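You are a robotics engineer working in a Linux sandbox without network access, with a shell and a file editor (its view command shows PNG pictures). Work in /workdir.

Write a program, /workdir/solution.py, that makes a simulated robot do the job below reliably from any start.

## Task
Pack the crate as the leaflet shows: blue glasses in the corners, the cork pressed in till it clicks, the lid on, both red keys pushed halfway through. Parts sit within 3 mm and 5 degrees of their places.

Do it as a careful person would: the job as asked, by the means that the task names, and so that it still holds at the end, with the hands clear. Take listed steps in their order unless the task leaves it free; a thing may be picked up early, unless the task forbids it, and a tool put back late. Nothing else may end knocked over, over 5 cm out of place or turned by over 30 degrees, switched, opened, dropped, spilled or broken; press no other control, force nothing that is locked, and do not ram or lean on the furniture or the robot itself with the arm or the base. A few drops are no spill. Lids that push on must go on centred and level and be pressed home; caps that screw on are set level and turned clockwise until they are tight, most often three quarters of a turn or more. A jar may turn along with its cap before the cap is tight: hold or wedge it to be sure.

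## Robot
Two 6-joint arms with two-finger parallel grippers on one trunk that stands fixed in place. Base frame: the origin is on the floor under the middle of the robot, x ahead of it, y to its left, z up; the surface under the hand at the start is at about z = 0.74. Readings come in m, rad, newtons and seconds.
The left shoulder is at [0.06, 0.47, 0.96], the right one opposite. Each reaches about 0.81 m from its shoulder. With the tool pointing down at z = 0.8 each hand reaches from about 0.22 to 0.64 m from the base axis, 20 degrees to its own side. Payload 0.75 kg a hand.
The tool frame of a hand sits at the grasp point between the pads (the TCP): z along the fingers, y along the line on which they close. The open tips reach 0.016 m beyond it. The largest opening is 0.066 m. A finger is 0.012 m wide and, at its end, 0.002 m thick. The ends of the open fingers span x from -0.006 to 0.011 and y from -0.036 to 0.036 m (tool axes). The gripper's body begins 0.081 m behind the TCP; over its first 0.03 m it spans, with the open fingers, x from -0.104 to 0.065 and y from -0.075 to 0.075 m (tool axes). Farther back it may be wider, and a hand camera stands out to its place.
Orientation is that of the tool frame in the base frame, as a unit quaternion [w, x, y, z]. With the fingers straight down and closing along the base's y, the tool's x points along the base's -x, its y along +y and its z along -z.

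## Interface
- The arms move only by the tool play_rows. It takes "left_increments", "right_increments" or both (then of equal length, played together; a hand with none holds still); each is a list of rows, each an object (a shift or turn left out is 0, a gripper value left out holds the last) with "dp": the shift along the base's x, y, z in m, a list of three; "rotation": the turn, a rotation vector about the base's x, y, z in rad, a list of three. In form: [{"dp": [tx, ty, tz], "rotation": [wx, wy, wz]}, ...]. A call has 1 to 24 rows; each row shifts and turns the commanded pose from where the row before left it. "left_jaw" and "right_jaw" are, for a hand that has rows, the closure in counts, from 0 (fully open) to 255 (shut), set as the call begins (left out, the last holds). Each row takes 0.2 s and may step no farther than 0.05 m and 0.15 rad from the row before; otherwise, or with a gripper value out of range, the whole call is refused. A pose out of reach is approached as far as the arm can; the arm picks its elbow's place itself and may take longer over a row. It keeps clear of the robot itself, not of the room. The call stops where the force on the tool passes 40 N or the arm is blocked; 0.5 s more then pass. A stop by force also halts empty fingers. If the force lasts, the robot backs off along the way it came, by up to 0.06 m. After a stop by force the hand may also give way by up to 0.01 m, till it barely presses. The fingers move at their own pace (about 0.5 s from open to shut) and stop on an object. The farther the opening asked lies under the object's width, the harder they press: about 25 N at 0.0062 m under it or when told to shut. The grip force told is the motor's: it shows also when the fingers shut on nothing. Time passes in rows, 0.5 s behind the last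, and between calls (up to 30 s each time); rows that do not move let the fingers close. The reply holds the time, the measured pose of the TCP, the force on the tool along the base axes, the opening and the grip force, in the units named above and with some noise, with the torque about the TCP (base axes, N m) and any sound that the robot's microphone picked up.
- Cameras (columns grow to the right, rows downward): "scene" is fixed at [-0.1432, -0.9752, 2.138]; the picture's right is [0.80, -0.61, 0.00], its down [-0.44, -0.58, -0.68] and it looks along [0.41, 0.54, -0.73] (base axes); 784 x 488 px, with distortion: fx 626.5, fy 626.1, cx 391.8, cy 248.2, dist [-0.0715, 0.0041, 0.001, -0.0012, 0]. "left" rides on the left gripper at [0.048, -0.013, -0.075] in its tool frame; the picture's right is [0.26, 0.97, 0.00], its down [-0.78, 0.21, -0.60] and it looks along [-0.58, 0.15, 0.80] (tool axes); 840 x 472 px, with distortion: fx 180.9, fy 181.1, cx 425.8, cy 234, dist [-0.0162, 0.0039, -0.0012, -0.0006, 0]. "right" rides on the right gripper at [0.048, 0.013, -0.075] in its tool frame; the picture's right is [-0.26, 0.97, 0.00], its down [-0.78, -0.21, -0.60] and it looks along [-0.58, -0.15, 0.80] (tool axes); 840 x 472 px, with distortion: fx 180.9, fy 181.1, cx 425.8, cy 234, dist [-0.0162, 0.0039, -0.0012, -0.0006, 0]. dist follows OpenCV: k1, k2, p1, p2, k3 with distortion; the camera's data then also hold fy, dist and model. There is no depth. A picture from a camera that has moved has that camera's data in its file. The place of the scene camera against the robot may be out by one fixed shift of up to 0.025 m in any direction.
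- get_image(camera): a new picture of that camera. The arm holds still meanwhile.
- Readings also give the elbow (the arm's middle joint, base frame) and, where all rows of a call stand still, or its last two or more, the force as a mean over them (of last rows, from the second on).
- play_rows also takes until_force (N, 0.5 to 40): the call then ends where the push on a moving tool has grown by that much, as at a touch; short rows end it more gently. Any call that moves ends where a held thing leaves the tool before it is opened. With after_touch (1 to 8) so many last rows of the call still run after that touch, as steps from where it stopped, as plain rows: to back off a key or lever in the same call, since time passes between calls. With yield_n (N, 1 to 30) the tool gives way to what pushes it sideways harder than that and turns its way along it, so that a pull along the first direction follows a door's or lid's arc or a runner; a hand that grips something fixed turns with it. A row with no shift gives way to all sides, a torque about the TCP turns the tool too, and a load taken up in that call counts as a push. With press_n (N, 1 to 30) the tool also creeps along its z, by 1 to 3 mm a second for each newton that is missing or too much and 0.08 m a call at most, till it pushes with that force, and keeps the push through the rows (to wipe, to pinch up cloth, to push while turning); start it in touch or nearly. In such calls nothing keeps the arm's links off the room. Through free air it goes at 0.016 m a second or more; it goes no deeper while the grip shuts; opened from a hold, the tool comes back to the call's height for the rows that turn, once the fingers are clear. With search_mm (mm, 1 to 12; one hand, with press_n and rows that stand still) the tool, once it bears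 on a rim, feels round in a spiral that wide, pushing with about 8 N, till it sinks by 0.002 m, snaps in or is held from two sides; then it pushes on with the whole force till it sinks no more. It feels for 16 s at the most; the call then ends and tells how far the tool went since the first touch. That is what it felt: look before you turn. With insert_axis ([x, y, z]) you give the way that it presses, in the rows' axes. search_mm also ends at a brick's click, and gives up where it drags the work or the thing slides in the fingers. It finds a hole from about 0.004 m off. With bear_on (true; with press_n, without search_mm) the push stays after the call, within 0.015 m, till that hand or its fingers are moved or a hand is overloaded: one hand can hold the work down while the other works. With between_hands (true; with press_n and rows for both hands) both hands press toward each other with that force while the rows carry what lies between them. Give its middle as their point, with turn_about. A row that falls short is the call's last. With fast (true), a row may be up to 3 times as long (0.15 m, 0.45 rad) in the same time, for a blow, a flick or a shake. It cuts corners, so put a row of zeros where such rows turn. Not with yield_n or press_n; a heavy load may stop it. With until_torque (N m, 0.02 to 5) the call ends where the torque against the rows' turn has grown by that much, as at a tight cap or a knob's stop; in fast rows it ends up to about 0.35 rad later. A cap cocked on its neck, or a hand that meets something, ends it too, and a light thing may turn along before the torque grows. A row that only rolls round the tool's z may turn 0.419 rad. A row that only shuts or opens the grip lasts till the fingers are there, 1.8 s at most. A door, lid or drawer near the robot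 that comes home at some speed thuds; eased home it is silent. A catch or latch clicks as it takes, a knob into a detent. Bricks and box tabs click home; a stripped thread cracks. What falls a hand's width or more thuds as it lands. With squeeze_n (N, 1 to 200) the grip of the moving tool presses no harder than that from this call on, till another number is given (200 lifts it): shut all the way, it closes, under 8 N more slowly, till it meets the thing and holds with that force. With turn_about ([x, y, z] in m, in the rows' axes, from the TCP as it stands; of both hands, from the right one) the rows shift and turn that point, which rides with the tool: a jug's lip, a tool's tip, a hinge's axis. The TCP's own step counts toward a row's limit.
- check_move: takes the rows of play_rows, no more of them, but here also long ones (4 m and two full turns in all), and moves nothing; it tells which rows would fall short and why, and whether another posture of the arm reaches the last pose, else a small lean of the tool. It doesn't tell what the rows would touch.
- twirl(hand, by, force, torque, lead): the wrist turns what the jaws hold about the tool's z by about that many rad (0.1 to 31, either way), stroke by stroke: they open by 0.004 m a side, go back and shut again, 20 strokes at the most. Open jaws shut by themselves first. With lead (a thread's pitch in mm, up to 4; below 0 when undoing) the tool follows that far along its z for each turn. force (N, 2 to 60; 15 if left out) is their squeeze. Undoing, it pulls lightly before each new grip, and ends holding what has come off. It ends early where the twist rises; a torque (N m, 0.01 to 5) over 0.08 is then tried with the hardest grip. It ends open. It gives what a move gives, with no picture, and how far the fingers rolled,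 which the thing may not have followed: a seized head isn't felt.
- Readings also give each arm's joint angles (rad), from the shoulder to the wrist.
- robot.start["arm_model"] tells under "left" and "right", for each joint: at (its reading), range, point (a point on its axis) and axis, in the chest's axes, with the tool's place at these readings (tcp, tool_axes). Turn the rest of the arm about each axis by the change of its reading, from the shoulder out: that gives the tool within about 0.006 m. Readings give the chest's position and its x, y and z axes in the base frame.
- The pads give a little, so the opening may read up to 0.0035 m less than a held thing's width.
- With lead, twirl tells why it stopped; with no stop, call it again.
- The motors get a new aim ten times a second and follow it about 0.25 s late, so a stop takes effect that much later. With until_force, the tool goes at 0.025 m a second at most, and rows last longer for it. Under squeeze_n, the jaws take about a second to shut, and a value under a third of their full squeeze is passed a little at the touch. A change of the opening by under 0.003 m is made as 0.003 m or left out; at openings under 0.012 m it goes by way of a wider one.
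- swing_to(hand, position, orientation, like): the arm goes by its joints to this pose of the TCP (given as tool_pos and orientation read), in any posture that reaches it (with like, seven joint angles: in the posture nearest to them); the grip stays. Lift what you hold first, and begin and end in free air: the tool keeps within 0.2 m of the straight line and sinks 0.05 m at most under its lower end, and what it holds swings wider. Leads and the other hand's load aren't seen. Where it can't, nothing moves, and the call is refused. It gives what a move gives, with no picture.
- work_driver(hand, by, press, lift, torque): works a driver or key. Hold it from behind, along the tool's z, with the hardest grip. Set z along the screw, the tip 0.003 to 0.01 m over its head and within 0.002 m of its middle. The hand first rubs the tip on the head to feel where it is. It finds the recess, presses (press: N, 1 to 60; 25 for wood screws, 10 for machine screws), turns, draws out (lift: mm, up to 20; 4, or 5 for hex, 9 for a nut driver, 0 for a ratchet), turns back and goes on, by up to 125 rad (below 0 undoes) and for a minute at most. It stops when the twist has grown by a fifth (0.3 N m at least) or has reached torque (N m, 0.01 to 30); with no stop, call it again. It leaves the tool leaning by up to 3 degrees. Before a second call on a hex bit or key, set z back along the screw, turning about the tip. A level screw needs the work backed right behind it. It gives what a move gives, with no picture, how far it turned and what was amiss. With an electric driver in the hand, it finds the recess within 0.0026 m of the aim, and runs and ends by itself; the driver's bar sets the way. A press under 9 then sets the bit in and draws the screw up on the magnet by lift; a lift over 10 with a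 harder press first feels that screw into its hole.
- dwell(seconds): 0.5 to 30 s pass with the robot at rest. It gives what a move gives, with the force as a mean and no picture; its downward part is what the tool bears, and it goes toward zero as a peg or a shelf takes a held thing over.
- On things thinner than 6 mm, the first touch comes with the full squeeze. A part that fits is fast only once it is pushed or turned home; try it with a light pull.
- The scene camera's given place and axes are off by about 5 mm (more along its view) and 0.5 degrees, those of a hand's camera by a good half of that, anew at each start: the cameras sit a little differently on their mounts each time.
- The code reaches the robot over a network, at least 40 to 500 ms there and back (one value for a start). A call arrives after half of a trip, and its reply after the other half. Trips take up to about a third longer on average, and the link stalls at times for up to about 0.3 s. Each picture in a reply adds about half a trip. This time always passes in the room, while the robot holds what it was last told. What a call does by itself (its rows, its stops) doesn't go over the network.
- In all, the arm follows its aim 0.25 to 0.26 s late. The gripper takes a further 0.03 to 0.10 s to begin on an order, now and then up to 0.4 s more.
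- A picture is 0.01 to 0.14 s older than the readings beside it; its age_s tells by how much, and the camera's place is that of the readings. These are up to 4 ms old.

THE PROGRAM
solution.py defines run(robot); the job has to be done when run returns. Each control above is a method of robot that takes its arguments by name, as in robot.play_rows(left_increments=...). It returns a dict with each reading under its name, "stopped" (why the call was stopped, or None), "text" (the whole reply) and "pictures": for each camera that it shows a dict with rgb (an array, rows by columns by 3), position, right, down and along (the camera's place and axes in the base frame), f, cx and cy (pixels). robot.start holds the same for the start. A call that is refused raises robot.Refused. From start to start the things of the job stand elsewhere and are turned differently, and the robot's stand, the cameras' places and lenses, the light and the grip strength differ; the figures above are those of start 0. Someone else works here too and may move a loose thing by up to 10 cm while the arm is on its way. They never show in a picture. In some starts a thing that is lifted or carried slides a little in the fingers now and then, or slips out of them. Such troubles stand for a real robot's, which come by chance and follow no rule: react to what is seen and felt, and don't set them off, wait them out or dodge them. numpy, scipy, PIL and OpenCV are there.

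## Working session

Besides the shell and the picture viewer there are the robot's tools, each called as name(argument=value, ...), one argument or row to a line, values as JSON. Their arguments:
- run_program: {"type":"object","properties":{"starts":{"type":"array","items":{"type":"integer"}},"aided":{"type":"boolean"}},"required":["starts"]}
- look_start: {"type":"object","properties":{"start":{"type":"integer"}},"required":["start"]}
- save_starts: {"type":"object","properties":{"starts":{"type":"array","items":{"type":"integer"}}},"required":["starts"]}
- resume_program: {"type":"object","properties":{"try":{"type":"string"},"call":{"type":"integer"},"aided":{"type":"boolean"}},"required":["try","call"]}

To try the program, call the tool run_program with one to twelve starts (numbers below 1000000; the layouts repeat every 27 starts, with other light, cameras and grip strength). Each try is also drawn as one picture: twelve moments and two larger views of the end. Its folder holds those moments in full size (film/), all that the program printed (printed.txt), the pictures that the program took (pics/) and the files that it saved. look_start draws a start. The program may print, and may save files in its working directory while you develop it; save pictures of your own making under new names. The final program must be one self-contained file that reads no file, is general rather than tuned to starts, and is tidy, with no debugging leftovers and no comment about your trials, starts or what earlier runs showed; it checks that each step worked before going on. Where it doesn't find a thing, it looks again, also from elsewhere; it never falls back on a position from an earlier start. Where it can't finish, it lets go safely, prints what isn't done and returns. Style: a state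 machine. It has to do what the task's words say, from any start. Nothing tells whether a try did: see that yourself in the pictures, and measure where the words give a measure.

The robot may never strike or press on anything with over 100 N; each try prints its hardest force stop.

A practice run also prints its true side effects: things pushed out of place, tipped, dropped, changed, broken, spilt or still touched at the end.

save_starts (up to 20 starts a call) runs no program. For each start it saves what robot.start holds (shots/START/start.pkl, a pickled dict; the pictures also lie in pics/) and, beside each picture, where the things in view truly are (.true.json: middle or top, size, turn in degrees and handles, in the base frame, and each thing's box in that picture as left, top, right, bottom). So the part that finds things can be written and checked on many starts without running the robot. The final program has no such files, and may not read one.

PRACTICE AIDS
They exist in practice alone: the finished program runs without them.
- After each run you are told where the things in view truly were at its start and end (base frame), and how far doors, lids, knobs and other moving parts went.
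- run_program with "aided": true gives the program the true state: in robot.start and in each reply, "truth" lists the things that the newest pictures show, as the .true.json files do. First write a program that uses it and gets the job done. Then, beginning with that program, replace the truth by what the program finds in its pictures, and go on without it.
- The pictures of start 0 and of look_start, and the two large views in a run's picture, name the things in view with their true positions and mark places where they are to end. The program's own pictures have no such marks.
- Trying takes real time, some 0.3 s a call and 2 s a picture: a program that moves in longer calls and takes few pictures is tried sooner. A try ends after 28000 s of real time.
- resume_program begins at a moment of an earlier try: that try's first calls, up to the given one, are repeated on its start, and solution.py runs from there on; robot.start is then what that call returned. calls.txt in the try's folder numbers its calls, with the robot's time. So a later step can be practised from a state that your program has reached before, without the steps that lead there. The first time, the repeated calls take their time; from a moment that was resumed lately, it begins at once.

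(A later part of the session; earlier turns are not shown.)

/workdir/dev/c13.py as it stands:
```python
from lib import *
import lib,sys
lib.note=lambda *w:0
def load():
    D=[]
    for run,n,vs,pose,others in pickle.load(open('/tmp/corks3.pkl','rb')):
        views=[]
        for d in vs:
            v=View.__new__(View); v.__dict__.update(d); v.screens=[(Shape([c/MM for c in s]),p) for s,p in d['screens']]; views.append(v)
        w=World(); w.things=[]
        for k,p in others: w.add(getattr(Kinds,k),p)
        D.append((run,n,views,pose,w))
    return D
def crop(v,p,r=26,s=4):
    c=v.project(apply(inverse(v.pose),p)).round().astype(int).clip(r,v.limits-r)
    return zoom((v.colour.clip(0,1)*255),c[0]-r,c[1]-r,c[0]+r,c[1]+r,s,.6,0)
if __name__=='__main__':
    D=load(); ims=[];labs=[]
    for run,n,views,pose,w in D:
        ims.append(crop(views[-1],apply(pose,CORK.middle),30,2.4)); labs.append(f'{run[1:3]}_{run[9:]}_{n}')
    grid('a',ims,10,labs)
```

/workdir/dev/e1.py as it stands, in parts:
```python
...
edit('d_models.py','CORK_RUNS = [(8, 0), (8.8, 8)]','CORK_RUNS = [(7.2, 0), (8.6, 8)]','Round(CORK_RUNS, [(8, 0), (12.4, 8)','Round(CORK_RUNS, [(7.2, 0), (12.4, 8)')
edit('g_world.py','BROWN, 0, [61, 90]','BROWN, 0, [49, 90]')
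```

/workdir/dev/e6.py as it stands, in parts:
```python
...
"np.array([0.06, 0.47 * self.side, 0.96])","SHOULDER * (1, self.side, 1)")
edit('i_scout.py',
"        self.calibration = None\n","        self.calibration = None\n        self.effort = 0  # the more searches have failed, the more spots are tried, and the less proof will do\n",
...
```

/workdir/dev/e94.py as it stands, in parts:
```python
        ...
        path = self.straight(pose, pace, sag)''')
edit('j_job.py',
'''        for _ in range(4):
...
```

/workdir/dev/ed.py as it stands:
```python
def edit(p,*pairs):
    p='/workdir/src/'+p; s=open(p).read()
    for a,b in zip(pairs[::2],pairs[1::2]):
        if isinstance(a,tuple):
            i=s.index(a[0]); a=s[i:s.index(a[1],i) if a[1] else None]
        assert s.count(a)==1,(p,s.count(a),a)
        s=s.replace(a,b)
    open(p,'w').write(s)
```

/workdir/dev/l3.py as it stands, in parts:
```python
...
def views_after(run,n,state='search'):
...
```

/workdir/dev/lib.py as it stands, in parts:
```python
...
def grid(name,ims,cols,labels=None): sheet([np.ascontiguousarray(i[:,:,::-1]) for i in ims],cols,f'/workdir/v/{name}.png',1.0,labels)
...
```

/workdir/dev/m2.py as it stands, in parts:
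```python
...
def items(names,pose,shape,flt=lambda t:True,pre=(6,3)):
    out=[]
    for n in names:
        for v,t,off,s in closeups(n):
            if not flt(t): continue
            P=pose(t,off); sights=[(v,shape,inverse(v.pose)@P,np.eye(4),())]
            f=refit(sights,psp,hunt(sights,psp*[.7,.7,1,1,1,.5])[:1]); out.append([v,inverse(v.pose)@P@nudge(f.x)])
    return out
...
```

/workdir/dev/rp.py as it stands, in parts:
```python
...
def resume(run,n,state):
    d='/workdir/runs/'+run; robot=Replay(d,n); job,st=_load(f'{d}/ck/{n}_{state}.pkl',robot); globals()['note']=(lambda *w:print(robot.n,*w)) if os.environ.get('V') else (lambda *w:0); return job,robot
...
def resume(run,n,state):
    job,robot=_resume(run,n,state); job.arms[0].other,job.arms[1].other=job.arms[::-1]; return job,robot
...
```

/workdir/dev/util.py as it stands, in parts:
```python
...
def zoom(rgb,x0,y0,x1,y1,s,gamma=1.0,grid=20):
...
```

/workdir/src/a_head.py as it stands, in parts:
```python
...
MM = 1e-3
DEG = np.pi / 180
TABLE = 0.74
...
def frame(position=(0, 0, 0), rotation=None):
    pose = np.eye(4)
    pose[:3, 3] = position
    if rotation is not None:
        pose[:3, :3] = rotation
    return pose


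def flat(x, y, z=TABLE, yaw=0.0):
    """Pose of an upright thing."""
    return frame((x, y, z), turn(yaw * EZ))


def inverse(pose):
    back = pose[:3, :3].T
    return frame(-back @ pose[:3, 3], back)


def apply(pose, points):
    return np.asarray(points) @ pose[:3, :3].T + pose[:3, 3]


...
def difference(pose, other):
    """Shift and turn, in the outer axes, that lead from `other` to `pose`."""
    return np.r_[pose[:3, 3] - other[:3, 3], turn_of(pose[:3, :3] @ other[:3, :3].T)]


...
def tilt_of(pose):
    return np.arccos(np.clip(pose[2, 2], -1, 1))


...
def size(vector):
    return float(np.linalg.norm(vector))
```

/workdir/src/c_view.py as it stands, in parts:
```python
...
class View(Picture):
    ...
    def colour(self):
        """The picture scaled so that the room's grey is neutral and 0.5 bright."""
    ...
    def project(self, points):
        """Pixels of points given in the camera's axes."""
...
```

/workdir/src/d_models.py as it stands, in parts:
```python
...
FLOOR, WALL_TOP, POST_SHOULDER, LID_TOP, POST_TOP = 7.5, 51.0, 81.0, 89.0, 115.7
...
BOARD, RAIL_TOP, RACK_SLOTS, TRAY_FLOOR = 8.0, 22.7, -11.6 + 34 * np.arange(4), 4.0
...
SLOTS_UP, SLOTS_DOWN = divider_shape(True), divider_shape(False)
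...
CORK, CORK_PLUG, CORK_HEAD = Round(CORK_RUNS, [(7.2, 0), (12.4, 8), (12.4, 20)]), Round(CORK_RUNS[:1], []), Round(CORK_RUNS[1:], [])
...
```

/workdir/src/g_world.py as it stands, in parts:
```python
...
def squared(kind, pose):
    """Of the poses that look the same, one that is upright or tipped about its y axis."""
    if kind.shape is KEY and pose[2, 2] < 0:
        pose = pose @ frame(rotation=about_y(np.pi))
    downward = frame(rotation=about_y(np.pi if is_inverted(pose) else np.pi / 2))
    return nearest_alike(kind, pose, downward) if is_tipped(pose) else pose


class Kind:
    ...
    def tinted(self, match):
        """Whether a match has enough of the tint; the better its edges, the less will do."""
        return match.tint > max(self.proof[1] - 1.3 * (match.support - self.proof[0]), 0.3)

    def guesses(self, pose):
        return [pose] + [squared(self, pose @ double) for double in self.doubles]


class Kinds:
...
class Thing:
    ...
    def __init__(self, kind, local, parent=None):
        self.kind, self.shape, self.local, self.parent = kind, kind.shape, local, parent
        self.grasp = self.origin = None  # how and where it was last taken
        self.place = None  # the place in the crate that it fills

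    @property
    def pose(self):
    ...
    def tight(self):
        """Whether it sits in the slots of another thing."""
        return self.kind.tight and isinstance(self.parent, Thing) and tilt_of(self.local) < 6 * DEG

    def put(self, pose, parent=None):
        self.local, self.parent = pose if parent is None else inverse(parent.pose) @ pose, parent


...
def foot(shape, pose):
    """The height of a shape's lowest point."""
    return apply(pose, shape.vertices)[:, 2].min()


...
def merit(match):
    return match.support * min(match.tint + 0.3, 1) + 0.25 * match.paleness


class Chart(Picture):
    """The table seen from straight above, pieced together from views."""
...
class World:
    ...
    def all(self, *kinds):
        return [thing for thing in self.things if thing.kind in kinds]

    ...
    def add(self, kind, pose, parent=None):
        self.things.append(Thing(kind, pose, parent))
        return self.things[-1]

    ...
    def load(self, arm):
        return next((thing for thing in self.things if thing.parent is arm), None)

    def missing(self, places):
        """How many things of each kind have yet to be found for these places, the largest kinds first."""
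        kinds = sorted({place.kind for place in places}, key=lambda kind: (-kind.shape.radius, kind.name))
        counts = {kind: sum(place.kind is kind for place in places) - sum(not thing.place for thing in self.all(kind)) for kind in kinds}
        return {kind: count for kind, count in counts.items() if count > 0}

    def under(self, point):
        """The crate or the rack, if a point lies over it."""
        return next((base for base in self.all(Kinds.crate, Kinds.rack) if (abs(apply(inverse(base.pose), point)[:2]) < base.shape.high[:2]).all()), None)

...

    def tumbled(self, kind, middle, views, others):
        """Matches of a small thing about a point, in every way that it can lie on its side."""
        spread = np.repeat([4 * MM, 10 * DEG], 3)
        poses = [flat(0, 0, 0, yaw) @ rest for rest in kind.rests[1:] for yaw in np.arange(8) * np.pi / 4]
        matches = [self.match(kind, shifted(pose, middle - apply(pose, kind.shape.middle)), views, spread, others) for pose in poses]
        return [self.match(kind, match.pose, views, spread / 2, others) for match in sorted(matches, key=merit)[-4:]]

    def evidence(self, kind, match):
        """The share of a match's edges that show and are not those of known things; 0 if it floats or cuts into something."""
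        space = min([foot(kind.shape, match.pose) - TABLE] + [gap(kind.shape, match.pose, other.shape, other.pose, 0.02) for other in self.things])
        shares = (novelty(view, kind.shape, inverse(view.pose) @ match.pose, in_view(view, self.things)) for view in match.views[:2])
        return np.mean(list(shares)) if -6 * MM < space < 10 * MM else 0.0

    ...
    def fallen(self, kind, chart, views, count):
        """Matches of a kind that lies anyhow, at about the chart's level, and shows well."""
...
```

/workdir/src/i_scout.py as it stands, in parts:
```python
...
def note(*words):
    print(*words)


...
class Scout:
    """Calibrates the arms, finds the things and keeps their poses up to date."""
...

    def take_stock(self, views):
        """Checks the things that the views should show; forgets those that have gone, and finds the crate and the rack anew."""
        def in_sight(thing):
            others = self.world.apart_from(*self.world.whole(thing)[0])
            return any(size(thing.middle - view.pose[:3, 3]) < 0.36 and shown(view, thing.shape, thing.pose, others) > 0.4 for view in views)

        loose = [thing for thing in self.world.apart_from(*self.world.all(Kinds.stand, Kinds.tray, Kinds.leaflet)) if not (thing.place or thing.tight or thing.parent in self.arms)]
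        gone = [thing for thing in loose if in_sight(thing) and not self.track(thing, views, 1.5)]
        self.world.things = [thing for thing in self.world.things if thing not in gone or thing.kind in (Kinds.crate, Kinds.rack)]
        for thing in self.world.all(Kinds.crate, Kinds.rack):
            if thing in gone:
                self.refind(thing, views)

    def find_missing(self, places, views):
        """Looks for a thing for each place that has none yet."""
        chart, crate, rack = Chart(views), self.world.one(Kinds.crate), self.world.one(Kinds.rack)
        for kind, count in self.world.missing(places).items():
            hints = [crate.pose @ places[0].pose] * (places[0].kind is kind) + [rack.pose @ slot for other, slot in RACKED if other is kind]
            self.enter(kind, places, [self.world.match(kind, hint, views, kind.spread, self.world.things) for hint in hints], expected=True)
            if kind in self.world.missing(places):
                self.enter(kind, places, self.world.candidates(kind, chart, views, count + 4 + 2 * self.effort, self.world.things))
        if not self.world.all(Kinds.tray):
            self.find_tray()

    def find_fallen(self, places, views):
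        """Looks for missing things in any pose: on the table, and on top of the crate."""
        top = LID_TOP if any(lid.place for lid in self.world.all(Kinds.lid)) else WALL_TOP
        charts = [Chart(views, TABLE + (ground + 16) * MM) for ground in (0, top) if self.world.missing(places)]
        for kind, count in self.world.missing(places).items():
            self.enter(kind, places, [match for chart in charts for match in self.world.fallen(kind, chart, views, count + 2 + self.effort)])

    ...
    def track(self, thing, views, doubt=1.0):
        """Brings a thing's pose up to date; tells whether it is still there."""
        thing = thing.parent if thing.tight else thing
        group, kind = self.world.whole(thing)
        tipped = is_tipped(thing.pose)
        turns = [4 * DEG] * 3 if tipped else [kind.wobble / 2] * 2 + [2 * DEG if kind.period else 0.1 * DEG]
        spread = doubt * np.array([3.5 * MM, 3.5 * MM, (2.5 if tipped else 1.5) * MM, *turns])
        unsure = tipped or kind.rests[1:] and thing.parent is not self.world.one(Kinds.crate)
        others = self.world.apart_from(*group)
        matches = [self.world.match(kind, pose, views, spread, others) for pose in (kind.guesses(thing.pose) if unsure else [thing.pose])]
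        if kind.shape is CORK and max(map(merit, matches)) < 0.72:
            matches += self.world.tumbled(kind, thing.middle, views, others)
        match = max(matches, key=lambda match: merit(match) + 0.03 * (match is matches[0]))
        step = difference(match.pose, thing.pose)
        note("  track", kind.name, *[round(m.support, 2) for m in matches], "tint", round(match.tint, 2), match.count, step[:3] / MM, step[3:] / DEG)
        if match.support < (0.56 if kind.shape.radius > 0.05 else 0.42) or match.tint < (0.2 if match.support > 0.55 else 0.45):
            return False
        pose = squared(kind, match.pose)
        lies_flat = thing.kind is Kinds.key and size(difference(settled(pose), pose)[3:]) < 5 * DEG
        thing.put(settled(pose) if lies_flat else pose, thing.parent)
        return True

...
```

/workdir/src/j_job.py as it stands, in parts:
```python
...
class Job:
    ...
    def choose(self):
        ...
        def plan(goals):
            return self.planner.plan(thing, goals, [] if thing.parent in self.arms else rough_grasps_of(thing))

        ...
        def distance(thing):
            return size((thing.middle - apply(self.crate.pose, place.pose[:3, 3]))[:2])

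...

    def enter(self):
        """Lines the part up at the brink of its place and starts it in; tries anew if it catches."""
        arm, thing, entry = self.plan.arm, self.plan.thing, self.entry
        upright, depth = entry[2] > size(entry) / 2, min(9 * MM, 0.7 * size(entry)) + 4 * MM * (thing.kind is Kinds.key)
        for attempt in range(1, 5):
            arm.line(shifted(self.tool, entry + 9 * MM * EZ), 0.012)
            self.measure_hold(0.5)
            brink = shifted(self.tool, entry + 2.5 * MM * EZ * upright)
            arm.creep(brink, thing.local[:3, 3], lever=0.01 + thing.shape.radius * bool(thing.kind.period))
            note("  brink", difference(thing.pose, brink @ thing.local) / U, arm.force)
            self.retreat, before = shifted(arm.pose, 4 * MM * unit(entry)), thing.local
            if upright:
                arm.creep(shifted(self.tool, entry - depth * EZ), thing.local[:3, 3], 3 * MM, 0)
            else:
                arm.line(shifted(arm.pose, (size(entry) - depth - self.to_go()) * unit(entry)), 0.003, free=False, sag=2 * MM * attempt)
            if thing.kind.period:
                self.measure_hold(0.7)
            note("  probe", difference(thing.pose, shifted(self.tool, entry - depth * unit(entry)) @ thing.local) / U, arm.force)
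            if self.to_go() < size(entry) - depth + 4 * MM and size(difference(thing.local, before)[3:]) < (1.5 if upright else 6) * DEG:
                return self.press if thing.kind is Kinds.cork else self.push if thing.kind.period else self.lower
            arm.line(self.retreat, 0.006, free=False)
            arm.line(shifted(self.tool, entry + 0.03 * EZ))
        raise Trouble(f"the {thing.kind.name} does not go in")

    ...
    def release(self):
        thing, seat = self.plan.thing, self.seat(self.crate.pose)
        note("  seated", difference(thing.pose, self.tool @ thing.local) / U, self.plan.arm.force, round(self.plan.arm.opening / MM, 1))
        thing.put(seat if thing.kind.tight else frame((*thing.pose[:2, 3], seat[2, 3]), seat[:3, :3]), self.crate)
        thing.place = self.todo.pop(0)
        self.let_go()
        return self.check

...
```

```bash
cd /workdir/dev; grep -h "track cork" ../runs/0{19,20,21}_*/log.txt | grep -o "tint [0-9.]*" | sort | uniq -c | head -12; cat > e2.py <<'EOF'
from ed import edit
edit('g_world.py',
('    def tumbled(self, kind, middle','    def evidence('),
'''    def tumbled(self, thing, views, spread, others):
        """Matches of a small round thing about where it is, in every way that it can come to rest."""
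        kind, base, level = thing.kind, self.under(thing.middle), foot(thing.shape, thing.pose)
        ground = TABLE + BOARD * MM * bool(base and base.kind is Kinds.rack)
        spot = *thing.middle[:2], ground if abs(level - ground) < 6 * MM else level
        tilt = (8 if base and base.kind is Kinds.crate else 2) * DEG
        lying = [flat(*spot, yaw) @ rest for rest in kind.rests[1:] for yaw in np.arange(8) * np.pi / 4]
        wide = np.r_[spread[:3], tilt, tilt, 12 * DEG]
        matches = sorted((self.match(kind, pose, views, wide, others) for pose in lying), key=merit)
        matches = [self.match(kind, match.pose, views, wide / 2, others) for match in matches[-3:]]
        return matches + [self.match(kind, pose, views, np.r_[wide[:5], 0.1 * DEG], others) for pose in kind.guesses(flat(*spot))]

''',
'''        self.place = None  # the place in the crate that it fills
''','''        self.place = None  # the place in the crate that it fills
        self.astray = False  # whether it was found where it does not belong
''',
'return self.kind.tight and isinstance(self.parent, Thing) and tilt_of','return self.kind.tight and isinstance(self.parent, Thing) and not self.astray and tilt_of')
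edit('i_scout.py',
('    def enter(self','    def take_stock'),
'''    def enter(self, kind, places, matches, hints=()):
        """Enters things of a kind where the matches are convincing, as long as the places lack some. Less will do at a hinted pose."""
        need = max(kind.proof[0] - min(0.03 * self.effort, 0.1), 0.42)
        for match in sorted(matches, key=merit, reverse=True):
            middle = apply(match.pose, kind.shape.middle)
            known = [thing for thing in self.world.things if thing.kind not in (Kinds.rack, Kinds.tray)]
            expected = any(size(apply(hint, kind.shape.middle) - middle) < 6 * MM for hint in hints)
            if (kind in self.world.missing(places) and match.support > need - 0.1 and kind.tinted(match)
                    and all(thing.shape.distance(apply(inverse(thing.pose), [middle]))[0] > 3 * MM for thing in known)
                    and self.world.evidence(kind, match) > (0.4 if expected else need)):
                thing = self.world.add(kind, match.pose)
                thing.put(squared(kind, match.pose), self.world.under(middle))
                thing.astray = not expected
                note("found", kind.name, round(match.support, 2), round(match.tint, 2), middle / MM, round(tilt_of(match.pose) / DEG), expected)

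''',
'for hint in hints], expected=True)','for hint in hints], hints)',
('        matches = [self.world.match(kind, pose, views, spread, others) for pose in (kind.guesses','        step = difference(match.pose'),
'''        if kind.shape is CORK:
            matches = self.world.tumbled(thing, views, spread, others)
        else:
            matches = [self.world.match(kind, pose, views, spread, others) for pose in (kind.guesses(thing.pose) if unsure else [thing.pose])]
        match = max(matches, key=lambda match: merit(match) + 0.03 * (match.pose[:3, 2] @ thing.pose[:3, 2] > 0.9))
''',
'''        if match.support < (0.56 if kind.shape.radius > 0.05 else 0.42) or match.tint < (0.2 if match.support > 0.55 else 0.45):
''','''        tint = 0.75 if kind.shape is CORK else 0.2 if match.support > 0.55 else 0.45
        if match.support < (0.56 if kind.shape.radius > 0.05 else 0.42) or match.tint < tint:
''')
edit('j_job.py','        thing.place = self.todo.pop(0)\n','        thing.place, thing.astray = self.todo.pop(0), False\n')
EOF
python e2.py; cat > c18.py <<'EOF'
from c13 import *
D=load()
for run,n,views,pose,w in D[int(sys.argv[1])::2]:
    c=w.add(Kinds.cork,pose); sc=Scout.__new__(Scout); sc.world=w; out=[]; t0=time.time()
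    for k,d in ((1,1),(2,.6))[:len(views)]:
        log=[]; lib.note=lambda *a:log.append(a); globals()['note']=lib.note
        ok=sc.track(c,views[:k],d); i=log[0].index('tint'); out.append('%d %s %.2f t%3.0f z%+5.1f'%(ok,' '.join('%.2f'%x for x in log[0][i-3:i]),log[0][i+1],tilt_of(c.pose)/DEG,(foot(CORK,c.pose)-TABLE)/MM))
    print(run[1:3],run[9:].rjust(3),n,*out,'%.1fs'%(time.time()-t0),sep=' | ')
EOF
(python c18.py 0 > /tmp/a0.txt & python c18.py 1 > /tmp/a1.txt; wait); sort /tmp/a0.txt /tmp/a1.txt
```

```text
      1 tint 0.34
      1 tint 0.35
      1 tint 0.36
      3 tint 0.38
      2 tint 0.39
      2 tint 0.4
      2 tint 0.41
      2 tint 0.42
      2 tint 0.43
      1 tint 0.47
      1 tint 0.48
      2 tint 0.49
18 |  61 | 96 | 1 0.64 0.46 0.33 0.93 t 69 z+49.9 | 0.8s
18 |  63 | 133 | 1 0.65 0.80 0.32 1.00 t  1 z +1.2 | 1 0.61 0.79 0.39 1.00 t  3 z +1.7 | 2.3s
18 |  63 | 158 | 1 0.75 0.80 0.77 0.90 t178 z +0.9 | 1 0.77 0.81 0.73 0.92 t178 z +2.4 | 2.3s
19 |  54 | 299 | 1 0.74 0.80 0.51 1.00 t  2 z +1.9 | 1 0.65 0.78 0.50 0.99 t  5 z -0.5 | 2.2s
19 |  55 | 258 | 1 0.71 0.80 0.47 1.00 t  0 z +0.1 | 1 0.67 0.82 0.43 1.00 t  2 z +1.2 | 2.3s
19 |  56 | 263 | 1 0.71 0.78 0.48 1.00 t  5 z +0.6 | 1 0.68 0.77 0.52 1.00 t  4 z -1.0 | 2.3s
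19 |  64 | 315 | 1 0.64 0.79 0.43 1.00 t  0 z +1.3 | 1 0.64 0.75 0.42 1.00 t  3 z +0.4 | 2.4s
19 |  66 | 413 | 1 0.75 0.83 0.38 1.00 t  1 z +7.7 | 1 0.68 0.81 0.45 1.00 t  3 z +7.8 | 2.3s
19 |  67 | 362 | 1 0.69 0.78 0.43 1.00 t  0 z -0.1 | 1 0.62 0.78 0.42 1.00 t  3 z +1.2 | 2.3s
19 |  71 | 265 | 1 0.75 0.79 0.58 1.00 t  1 z +2.4 | 1 0.69 0.78 0.47 1.00 t  1 z +0.8 | 2.3s
19 |  78 | 353 | 1 0.70 0.77 0.50 1.00 t  1 z +1.3 | 1 0.66 0.77 0.51 1.00 t  3 z +0.6 | 2.4s
19 |  84 | 284 | 1 0.68 0.82 0.48 1.00 t  1 z +1.0 | 1 0.70 0.82 0.51 1.00 t  1 z +0.4 | 2.3s
19 |  87 | 353 | 1 0.60 0.81 0.40 1.00 t  1 z -2.4 | 1 0.63 0.79 0.49 1.00 t  3 z +1.1 | 2.3s
19 |  88 | 297 | 1 0.74 0.67 0.59 0.98 t 93 z -2.8 | 1 0.74 0.58 0.54 0.99 t 93 z -2.0 | 2.2s
19 |  88 | 407 | 1 0.73 0.70 0.59 0.96 t 72 z+61.4 | 1 0.72 0.67 0.55 0.96 t 71 z+61.5 | 2.3s
19 |  88 | 455 | 1 0.71 0.59 0.58 0.79 t 79 z+56.0 | 1 0.65 0.56 0.47 0.80 t 78 z+59.3 | 2.1s
19 |  88 | 495 | 1 0.69 0.63 0.42 1.00 t 49 z -2.1 | 1 0.68 0.49 0.44 1.00 t 48 z -2.7 | 2.0s
19 |  88 | 576 | 1 0.81 0.83 0.58 0.97 t 56 z+61.1 | 0.7s
19 |  88 | 580 | 1 0.74 0.68 0.50 0.97 t 54 z+61.1 | 0.7s
19 |  88 | 583 | 1 0.80 0.57 0.51 0.99 t 44 z+61.7 | 1 0.77 0.50 0.46 0.99 t 49 z+61.6 | 2.1s
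20 | 112 | 288 | 1 0.70 0.80 0.43 1.00 t  3 z -0.9 | 1 0.63 0.77 0.49 1.00 t  4 z -0.3 | 1.9s
20 | 113 | 274 | 1 0.79 0.82 0.55 1.00 t  0 z -0.6 | 1 0.74 0.77 0.52 1.00 t  3 z -0.1 | 1.9s
20 | 116 | 306 | 1 0.67 0.83 0.40 1.00 t  0 z +7.8 | 1 0.63 0.76 0.43 1.00 t  4 z +8.9 | 2.1s
20 | 117 | 262 | 1 0.74 0.81 0.44 1.00 t  1 z -0.7 | 1 0.68 0.81 0.49 1.00 t  5 z +0.1 | 2.0s
20 | 119 | 329 | 1 0.68 0.79 0.38 1.00 t  1 z -0.3 | 1 0.65 0.81 0.39 1.00 t  3 z +0.9 | 2.0s
20 | 122 | 264 | 1 0.76 0.79 0.40 1.00 t  1 z +1.5 | 1 0.63 0.72 0.35 0.99 t  1 z +1.9 | 1.9s
20 | 123 | 265 | 1 0.69 0.79 0.36 1.00 t  1 z -0.1 | 1 0.68 0.83 0.48 1.00 t  3 z -0.4 | 2.1s
20 | 124 | 266 | 1 0.58 0.64 0.28 1.00 t  1 z +9.4 | 1 0.54 0.69 0.37 1.00 t  3 z +9.6 | 2.1s
20 | 126 | 303 | 1 0.68 0.78 0.45 1.00 t  1 z +8.4 | 1 0.65 0.78 0.44 1.00 t  3 z +9.2 | 2.3s
20 | 127 | 288 | 1 0.68 0.84 0.46 1.00 t  2 z +0.6 | 1 0.68 0.82 0.55 1.00 t  1 z -1.0 | 2.2s
20 | 128 | 266 | 1 0.79 0.82 0.52 0.99 t  2 z -1.4 | 1 0.72 0.80 0.52 1.00 t  5 z +0.2 | 2.3s
21 | 129 | 257 | 1 0.68 0.83 0.48 1.00 t  1 z +2.2 | 1 0.69 0.82 0.53 1.00 t  2 z +0.1 | 2.2s
21 | 130 | 259 | 1 0.69 0.82 0.48 1.00 t  1 z +1.2 | 1 0.60 0.79 0.49 1.00 t  1 z -1.2 | 2.3s
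21 | 131 | 271 | 1 0.65 0.74 0.49 1.00 t  0 z +8.0 | 1 0.58 0.77 0.47 1.00 t  3 z +8.1 | 2.3s
21 | 133 | 271 | 1 0.62 0.74 0.35 1.00 t  1 z +8.7 | 1 0.59 0.74 0.44 1.00 t  2 z +8.9 | 2.4s
21 | 134 | 261 | 1 0.69 0.82 0.51 1.00 t  1 z +0.2 | 1 0.67 0.83 0.48 1.00 t  4 z +0.2 | 2.3s
21 | 142 | 313 | 1 0.79 0.56 0.50 0.99 t 92 z -4.4 | 1 0.72 0.56 0.47 0.93 t 93 z -1.4 | 2.3s
21 | 142 | 341 | 1 0.70 0.81 0.39 1.00 t  1 z +0.4 | 1 0.69 0.78 0.46 1.00 t  4 z -1.2 | 2.2s
21 | 156 | 262 | 1 0.74 0.77 0.50 0.99 t  5 z +1.1 | 1 0.70 0.76 0.53 0.99 t  6 z -0.5 | 2.2s
21 | 157 | 260 | 1 0.70 0.84 0.54 1.00 t  2 z +1.2 | 1 0.69 0.83 0.55 1.00 t  1 z +0.7 | 2.2s
21 | 158 | 267 | 1 0.70 0.82 0.43 1.00 t  0 z +7.7 | 1 0.66 0.80 0.45 1.00 t  4 z +8.2 | 2.4s
21 | 160 | 269 | 1 0.67 0.79 0.36 1.00 t  1 z +8.6 | 1 0.66 0.79 0.45 1.00 t  4 z +7.9 | 2.3s
21 | 161 | 270 | 1 0.67 0.80 0.47 1.00 t  1 z +0.3 | 1 0.65 0.76 0.42 1.00 t  4 z -0.5 | 2.4s
22 | 170 | 139 | 1 0.63 0.75 0.40 1.00 t  1 z +8.4 | 1 0.59 0.71 0.33 1.00 t  4 z +7.5 | 2.4s
22 | 170 | 149 | 1 0.52 0.60 0.45 1.00 t  1 z +8.7 | 0.8s
22 | 170 | 154 | 1 0.59 0.74 0.34 1.00 t  1 z +8.3 | 1 0.61 0.70 0.39 1.00 t  3 z +7.8 | 2.2s
22 | 170 | 160 | 1 0.59 0.75 0.45 1.00 t  1 z +7.1 | 1 0.60 0.75 0.45 1.00 t  3 z +8.9 | 2.3s
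22 | 170 | 184 | 1 0.79 0.81 0.47 1.00 t  0 z -0.1 | 1 0.78 0.68 0.44 1.00 t 48 z -1.8 | 2.2s
22 | 170 | 189 | 1 0.78 0.74 0.44 1.00 t 50 z -3.5 | 0.8s
22 | 170 | 283 | 1 0.76 0.74 0.40 1.00 t 49 z -4.0 | 0.8s
22 | 170 | 287 | 1 0.79 0.75 0.43 1.00 t 49 z -4.0 | 0.9s
22 | 170 | 309 | 1 0.78 0.74 0.41 1.00 t 49 z -3.8 | 0.8s
22 | 171 | 114 | 1 0.67 0.82 0.38 1.00 t  1 z +1.0 | 1 0.65 0.81 0.45 1.00 t  3 z +1.4 | 2.2s
22 | 171 | 165 | 0 0.48 0.47 0.40 0.48 t  6 z -3.4 | 0.8s
22 | 171 | 168 | 0 0.57 0.38 0.52 0.54 t104 z -4.9 | 0.7s
22 | 171 | 172 | 0 0.77 0.55 0.46 0.67 t 37 z -6.8 | 0.8s
22 | 171 | 175 | 0 0.47 0.41 0.41 0.68 t 92 z +0.5 | 0 0.44 0.36 0.34 0.35 t 92 z +0.5 | 2.3s
22 | 171 | 215 | 0 0.63 0.46 0.34 0.65 t 77 z+14.3 | 0 0.50 0.39 0.35 0.39 t 77 z+14.3 | 2.3s
22 | 171 | 248 | 0 0.53 0.44 0.36 0.55 t 84 z+15.7 | 0.8s
22 | 171 | 252 | 0 0.70 0.71 0.62 0.71 t103 z+15.9 | 0 0.64 0.65 0.54 0.65 t103 z+15.9 | 2.2s
22 | 172 | 181 | 1 0.80 0.84 0.55 1.00 t  0 z +2.8 | 1 0.80 0.80 0.42 1.00 t  0 z +1.4 | 2.3s
```

```bash
cd /workdir; grep "track cork" runs/0{19,20,21,22}_*/log.txt | awk '{for(i=1;i<=NF;i++) if($i=="tint" && $(i+1)<0.85) print $1,$2,$(i+1)}' | sed 's/runs\///; s/\/log.txt://' | awk '{a[$1]=a[$1]" "$2":"$3} END{for(k in a) print k, substr(a[k],1,200)}'; cd dev; cat > l4.py <<'EOF'
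from l3 import *
for run,n in [(a.split(':')[0],int(a.split(':')[1])) for a in sys.argv[1:]]:
    job,robot,views=views_after(run,n); w=job.world
    for t in w.things: t.astray=False
    print('==',run,n,len(views),[ (t['name'],t['centre'],t['yaw'],t['tilt']) for t in robot.truth if t['tilt'] not in(0,180)])
    rp.note=lambda *a: a[0]=='found' and print(*a)
    t0=time.time(); job.scout.effort=job.troubles
    job.scout.take_stock(views); job.scout.find_missing(job.todo,views); print('missing',{k.name:c for k,c in w.missing(job.todo).items()},round(time.time()-t0))
    job.scout.find_fallen(job.todo,views); print('missing',{k.name:c for k,c in w.missing(job.todo).items()},round(time.time()-t0))
    try:
        job.choose(); p=job.plan; print('PLAN',p.cost,p.arm.hand,p.thing.kind.name,p.thing.middle/MM,p.goal[:3,3]/MM,round(tilt_of(p.goal)/DEG),bool(p.place),round(time.time()-t0))
    except Trouble as e: print('TROUBLE',e)
EOF
python l4.py 022_start173:105 022_start176:82 022_start176:101 022_start175:147 022_start170:177 022_start171:136
```

```text
019_start67  400:0.39 402:0.41
021_start133  314:0.35 316:0.4
022_start171  168:0.61 172:0.5 175:0.65 180:0.62 182:0.52 196:0.59 215:0.5 219:0.68 221:0.41 230:0.73 248:0.53 252:0.46 256:0.61 258:0.64 293:0.66
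019_start87  397:0.43 399:0.43
022_start172  109:0.0
019_start88  455:0.84 458:0.77 460:0.8
020_start124  323:0.4 325:0.42
021_start158  309:0.39 311:0.42
020_start126  362:0.47 364:0.49
020_start117  300:0.36 302:0.38
019_start71  313:0.76 333:0.8 354:0.77 395:0.78
020_start119  372:0.34 374:0.38
019_start55  299:0.38 301:0.41
019_start66  451:0.49 453:0.48
== 022_start173 105 2 []
missing {'divider with its slots up': 1} 1
missing {'divider with its slots up': 1} 5
PLAN 0.2164705882352886 left divider with its slots up [573.2 303.7 768.7] [344.    2.1 747.5] 0 True 5
== 022_start176 82 2 [('card divider', [0.503, 0.302, 0.758], -90.0, 114)]
missing {'divider with its slots up': 1} 1
missing {'divider with its slots up': 1} 5
PLAN 0.21647058823530793 left divider with its slots up [560.4 297.1 770.2] [343.    1.7 747.5] 0 True 5
== 022_start176 101 10 [('card divider', [0.494, 0.301, 0.749], -90.0, 90)]
missing {'divider with its slots up': 1} 6
missing {'divider with its slots up': 1} 19
PLAN 0.3320740952308371 left divider with its slots up [560.3 297.3 770.4] [343.1   1.5 746.9] 0 True 19
== 022_start175 147 4 [('card divider', [0.302, 0.006, 0.791], -90.0, 16), ('green flask', [0.487, 0.39, 0.773], 134.0, 14)]
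missing {} 1
missing {} 1
PLAN 0.04000000000000001 left divider with its slots up [307.5  -0.4 771.8] [291.1  -1.4 747.2] 0 True 1
== 022_start170 177 2 []
missing {} 1
missing {} 1
PLAN 1.2699141424761122 left cork [408.9 136.9 748.8] [312.8   3.5 797.1] 0 True 1
== 022_start171 136 12 [('red lid key', [0.513, 0.187, 0.753], -44.0, 16)]
missing {'cork': 1} 7
missing {'cork': 1} 23
TROUBLE no cork is in sight
```

```bash
cd /workdir/dev; sed -i 's/tint = 0.75 if kind.shape is CORK/tint = 0.72 if kind.shape is CORK/' ../src/i_scout.py; cat > l5.py <<'EOF'
from l3 import *
ims=[]
for run,n in [(a.split(':')[0],int(a.split(':')[1])) for a in sys.argv[1:]]:
    job,robot,views=views_after(run,n); w=job.world
    for t in w.things: t.astray=False
    T=[t for t in robot.truth if t['tilt'] not in(0,180) and 'divider' in t['name']]
    print('==',run,n,len(views),[(t['centre'],t['yaw'],t['tilt']) for t in T])
    job.scout.take_stock(views); kind=job.todo[0].kind
    for ground in (0,WALL_TOP):
        chart=Chart(views,TABLE+(ground+16)*MM); ms=sorted(w.fallen(kind,chart,views,4),key=merit)[::-1]
        for m in ms[:4]: print(ground,'%.2f %.2f'%(m.support,w.evidence(kind,m)),m.count,apply(m.pose,kind.shape.middle)/MM,round(tilt_of(m.pose)/DEG))
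    c=np.array(T[0]['centre']) if T else job.plan.thing.middle
    v=min(views,key=lambda v:size(v.pose[:3,3]-c)); p=v.project(apply(inverse(v.pose),c)).astype(int).clip(110,v.limits-110)
    ims.append(zoom(v.colour.clip(0,1)*255,p[0]-110,p[1]-110,p[0]+110,p[1]+110,2,.7,0))
grid('a',ims,3)
EOF
python l5.py 022_start173:105 022_start173:126 022_start176:82 022_start176:101 022_start175:147
```

```text
== 022_start173 105 2 []
0 0.65 0.07 95 [679.  -96.9 757.9] 55
0 0.39 0.30 91 [ 681.1 -119.8  759.5] 55
== 022_start173 126 10 [([0.492, 0.233, 0.749], -90.0, 90)]
0 0.73 0.79 262 [496.6 227.8 749. ] 89
0 0.63 0.67 248 [496.6 227.9 749.1] 92
0 0.52 0.00 124 [ 543.4 -662.3  748.8] 53
0 0.52 0.51 112 [ 534.  -655.6  756.5] 132
51.0 0.57 0.08 262 [371.4 -45.2 805.1] 153
51.0 0.54 0.45 120 [208.3 -32.7 790.2] 97
51.0 0.50 0.21 217 [287.2  38.5 794.1] 40
51.0 0.49 0.10 253 [348.4 -44.  789.6] 112
== 022_start176 82 2 [([0.503, 0.302, 0.758], -90.0, 114)]
0 0.44 0.07 151 [531.1 395.  767.4] 29
0 0.42 0.28 107 [652.4 223.2 768.6] 156
== 022_start176 101 10 [([0.494, 0.301, 0.749], -90.0, 90)]
0 0.46 0.04 250 [ 692.  -332.7  765.5] 40
0 0.45 0.00 98 [ 536.5 -665.   747.9] 132
0 0.42 0.52 108 [ 452.8 -651.1  756.3] 48
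0 0.41 0.00 202 [ 636.6 -257.8  752. ] 42
51.0 0.57 0.12 220 [242.1   5.  803.8] 31
51.0 0.57 0.22 213 [385.7   1.  809.8] 25
51.0 0.55 0.14 200 [363.5   3.1 806.9] 64
51.0 0.51 0.09 219 [374.3  -2.7 788.7] 82
== 022_start175 147 4 [([0.302, 0.006, 0.791], -90.0, 16)]
0 0.81 0.00 143 [472.5 234.2 754.4] 140
0 0.80 0.00 158 [468.6 230.7 759.1] 39
0 0.74 0.00 147 [557.3 146.8 743. ] 33
0 0.74 0.00 142 [486.3 229.9 736.7] 37
51.0 0.55 0.20 348 [322.7   0.2 790.5] 73
51.0 0.53 0.12 387 [361.7 -12.  811.6] 66
51.0 0.52 0.37 350 [283.3 -12.4 799.5] 85
51.0 0.51 0.54 375 [323.5   2.1 797.7] 62
```

View /workdir/v/a.png

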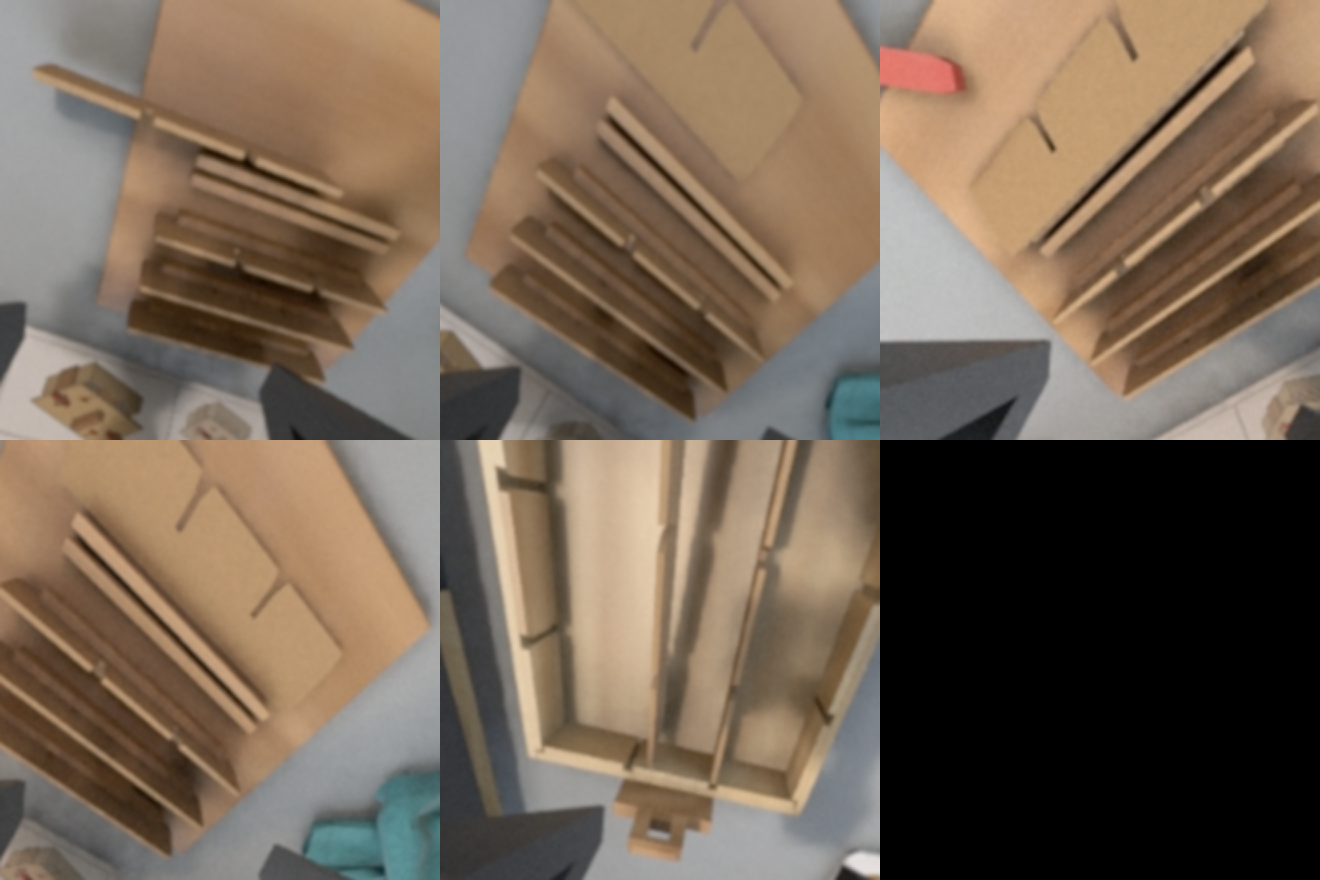

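```bash
cd /workdir; grep -v "not done\|sight\|crate \(left\|right\)" runs/022_start174/log.txt | awk '/INJECT/{f=1} f' | grep -v "track \(blue\|orange\|key\|lid\|cork\|flask\)" | cut -c1-170 | head -24; grep -c INJECT runs/022_start174/log.txt; grep -A12 "was stopped" runs/017_start46/log.txt | cut -c1-170 | head -16; ls runs/018_* -d; grep -h "INJECT\|found div\|trouble" runs/018_*/log.txt | cut -c1-130 | head -40
```

```text
0
 178  49  476 trouble: the left arm was stopped: stopped in row 17 (left hand): the held thing left the tool; the commanded pose is now the measured one
 184  51  494   track crate 0.0 tint 0.0 0 [0.0 0.0 0.0] [0.0 0.0 0.0]
 184  51  494   track lid 0.82 tint 0.99 94 [2.9 -1.4 0.2] [0.0 -0.4 -0.1]
 184  51  494   track blue glass 0.61 tint 1.0 86 [4.0 -2.2 -0.4] [0.0 -0.2 0.0]
 184  51  494   track blue glass 0.59 tint 1.0 17 [3.0 -2.9 1.3] [-0.2 -0.0 -0.0]
 184  51  494   track blue glass 0.7 tint 0.92 61 [1.8 -2.3 2.1] [-0.4 -0.2 0.0]
 184  51  494   track blue glass 0.0 tint 0.0 0 [0.0 0.0 0.0] [0.0 0.0 0.0]
 184  51  494   track orange glass 0.59 tint 1.0 75 [2.2 -2.2 -0.7] [-0.6 0.5 0.0]
 184  51  494   track orange glass 0.0 tint 0.0 0 [0.0 0.0 0.0] [0.0 0.0 0.0]
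 184  51  494   track orange glass 0.0 tint 0.0 0 [0.0 0.0 0.0] [0.0 0.0 0.0]
 184  51  494   track orange glass 0.0 tint 0.0 0 [0.0 0.0 0.0] [0.0 0.0 0.0]
 184  51  494   track flask 0.69 tint 0.66 157 [-0.4 -0.9 1.9] [-5.4 1.6 0.0]
 184  51  494   track key 0.0 0.0 tint 0.0 0 [0.0 0.0 0.0] [0.0 0.0 0.0]
runs/018_start60
runs/018_start61
runs/018_start62
runs/018_start63
  27  12   58 trouble: the crate is not in sight
  36  16   78 trouble: the crate is not in sight
 141  45  302 INJECT drop blue glass [591.7 -182.9 881.5]
 143  45  305 trouble: injected slip
 218  59  438 INJECT drop blue glass [534.7 -156.3 939.5]
 220  59  442 trouble: injected slip
 348  82  674 trouble: the blue glass is out of reach
 384  92  788 trouble: the left arm fell short
 386  92  792 trouble: there is no free way for the left hand
 387  92  793 trouble: there is no free way for the left hand
 388  92  794 trouble: there is no free way for the left hand
 389  92  796 trouble: there is no free way for the left hand
 390  92  798 trouble: there is no free way for the left hand
 391  92  799 trouble: there is no free way for the left hand
 394  92  805 trouble: the left arm fell short
 398  92  811 trouble: the left arm fell short
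 402  92  818 trouble: the left arm fell short
  53  19  138 trouble: the left arm was stopped: stopped in row 11 (left hand): the held thing left the tool; the commanded pose i
 100  31  248 trouble: the cork is not where it was
 145  45  361 INJECT drop blue glass [533.4 -219.7 939.4]
 147  45  365 trouble: injected slip
 237  67  532 INJECT drop orange glass [467.7 -221.8 893.7]
 239  67  535 trouble: injected slip
  78  26  170 INJECT drop divider with its slots up [516.4 215.5 918.0]
  80  26  173 trouble: injected slip
  87  28  184 found divider with its slots up 0.82 1.0 [331.4 -48.7 813.5] 118
  91  29  199 trouble: the divider with its slots up is not where it was
 104  33  230 found divider with its slots up 0.72 1.0 [535.4 226.7 774.8] 50
 157  51  350 trouble: no divider with its slots up is in sight
 181  59  394 trouble: no divider with its slots up is in sight
 201  67  448 trouble: no divider with its slots up is in sight
 221  75  502 found divider with its slots up 0.79 1.0 [516.6 221.2 767.1] 0
  80  26  192 INJECT drop flask [322.3 287.7 945.3]
  82  26  196 trouble: injected slip
 148  40  315 INJECT drop cork [433.4 468.6 899.9]
 150  40  318 trouble: injected slip
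 190  48  398 trouble: the cork does not click
 228  58  484 trouble: the cork does not click
 244  64  520 trouble: the cork is out of reach
 253  68  562 trouble: the cork is out of reach
```

```bash
cd /workdir/dev; cat > l6.py <<'EOF'
from l3 import *
def dropped(w,kind,pose,views):
    heading=np.arctan2(-pose[0,1],pose[1,1]); mid=apply(pose,kind.shape.middle); ms=[]
    for across in np.arange(-48,49,16)*MM:
        spot=flat(*mid[:2],TABLE,heading)@frame((across,0,0)); base=w.under(spot[:3,3])
        ground=(2 if not base else BOARD+2 if base.kind is Kinds.rack else WALL_TOP)*MM
        for k,rest in enumerate(kind.rests):
            for flip in ((0,np.pi) if k else (0,)):
                g=ground-(22*MM if ground>.03 and k<2 else 0)
                ms.append(w.match(kind,spot@flat(0,0,g,flip)@rest,views,np.array([12*MM,12*MM,5*MM,8*DEG,8*DEG,8*DEG]),w.things))
    ms=sorted(ms,key=lambda m:w.evidence(kind,m)+m.support)[-6:]
    for s in (1,.5):
        ms=[max((m,*[w.match(kind,g,views,s*np.array([8*MM,8*MM,5*MM,6*DEG,6*DEG,4*DEG]),w.things) for g in kind.guesses(m.pose)]),key=merit) for m in ms]
    return ms
for run,n,n0 in [(a.split(':')[0],int(a.split(':')[1]),int(a.split(':')[2])) for a in sys.argv[1:]]:
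    j0,_=resume(run,n0,'search'); pose=j0.plan.thing.pose
    job,robot,views=views_after(run,n); w=job.world
    for t in w.things: t.astray=False
    T=[t for t in robot.truth if t['tilt'] not in(0,180) and 'divider' in t['name']]
    print('==',run,n,len(views),apply(pose,SLOTS_UP.middle)/MM,[(t['centre'],t['yaw'],t['tilt']) for t in T])
    job.scout.take_stock(views); kind=j0.plan.thing.kind; t0=time.time()
    ms=sorted(dropped(w,kind,pose,views),key=merit)[::-1]
    for m in ms[:4]: print('%.2f %.2f'%(m.support,w.evidence(kind,m)),m.count,apply(m.pose,kind.shape.middle)/MM,round(tilt_of(m.pose)/DEG),round(time.time()-t0))
EOF
ls ../runs/018_start62/ck | grep search; (python l6.py 022_start173:105:105 022_start173:126:105 022_start176:82:82 > /tmp/a0.txt & python l6.py 022_start176:101:82 022_start175:147:147 018_start62:81:81 >/tmp/a1.txt; wait); cat /tmp/a0.txt /tmp/a1.txt
```

```text
158_search.pkl
181_search.pkl
201_search.pkl
81_search.pkl
92_search.pkl
== 022_start173 105 2 [520.5 228.1 901.7] []
0.79 0.81 193 [520.3 228.2 770.3] 0 5
0.70 0.71 197 [523.4 237.2 771.1] 8 5
0.64 0.58 186 [528.6 227.3 772.6] 23 5
0.64 0.65 188 [520.5 249.5 780.3] 10 5
== 022_start173 126 10 [520.5 228.1 901.7] [([0.492, 0.233, 0.749], -90.0, 90)]
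0.77 0.79 243 [496.6 227.9 749.1] 89 8
0.76 0.79 243 [496.6 227.9 749.1] 89 8
0.76 0.79 243 [496.6 227.9 749.1] 89 8
0.73 0.78 262 [496.6 227.8 748.9] 89 8
== 022_start176 82 2 [527.5 296.1 906.5] [([0.503, 0.302, 0.758], -90.0, 114)]
0.71 0.31 186 [504.  296.7 755.7] 92 4
0.70 0.40 163 [504.1 296.7 754.8] 88 5
0.70 0.31 168 [504.  296.7 755.8] 94 5
0.69 0.43 177 [504.1 296.7 755.5] 85 5
== 022_start176 101 10 [527.5 296.1 906.5] [([0.494, 0.301, 0.749], -90.0, 90)]
0.79 0.80 257 [494.1 296.8 750.3] 91 8
0.79 0.80 255 [494.1 296.8 750.3] 91 8
0.79 0.80 256 [494.1 296.8 750.4] 91 8
0.79 0.80 256 [494.1 296.8 750.4] 91 8
== 022_start175 147 4 [304.3   2.1 902.3] [([0.302, 0.006, 0.791], -90.0, 16)]
0.71 0.83 389 [308.3   1.3 790.8] 160 9
0.69 0.82 369 [308.4  13.3 794.3] 160 9
0.65 0.82 339 [310.7  12.9 782.7] 20 9
0.59 0.28 235 [325.6   0.1 779.4] 65 9
== 018_start62 81 2 [516.4 219.6 902.4] []
0.84 0.76 167 [516.4 219.8 768.6] 1 4
0.72 0.56 187 [519.6 227.8 768.8] 8 5
0.71 0.58 168 [519.6 238.6 769.3] 8 5
0.70 0.57 159 [519.6 225.6 768.7] 172 5
```

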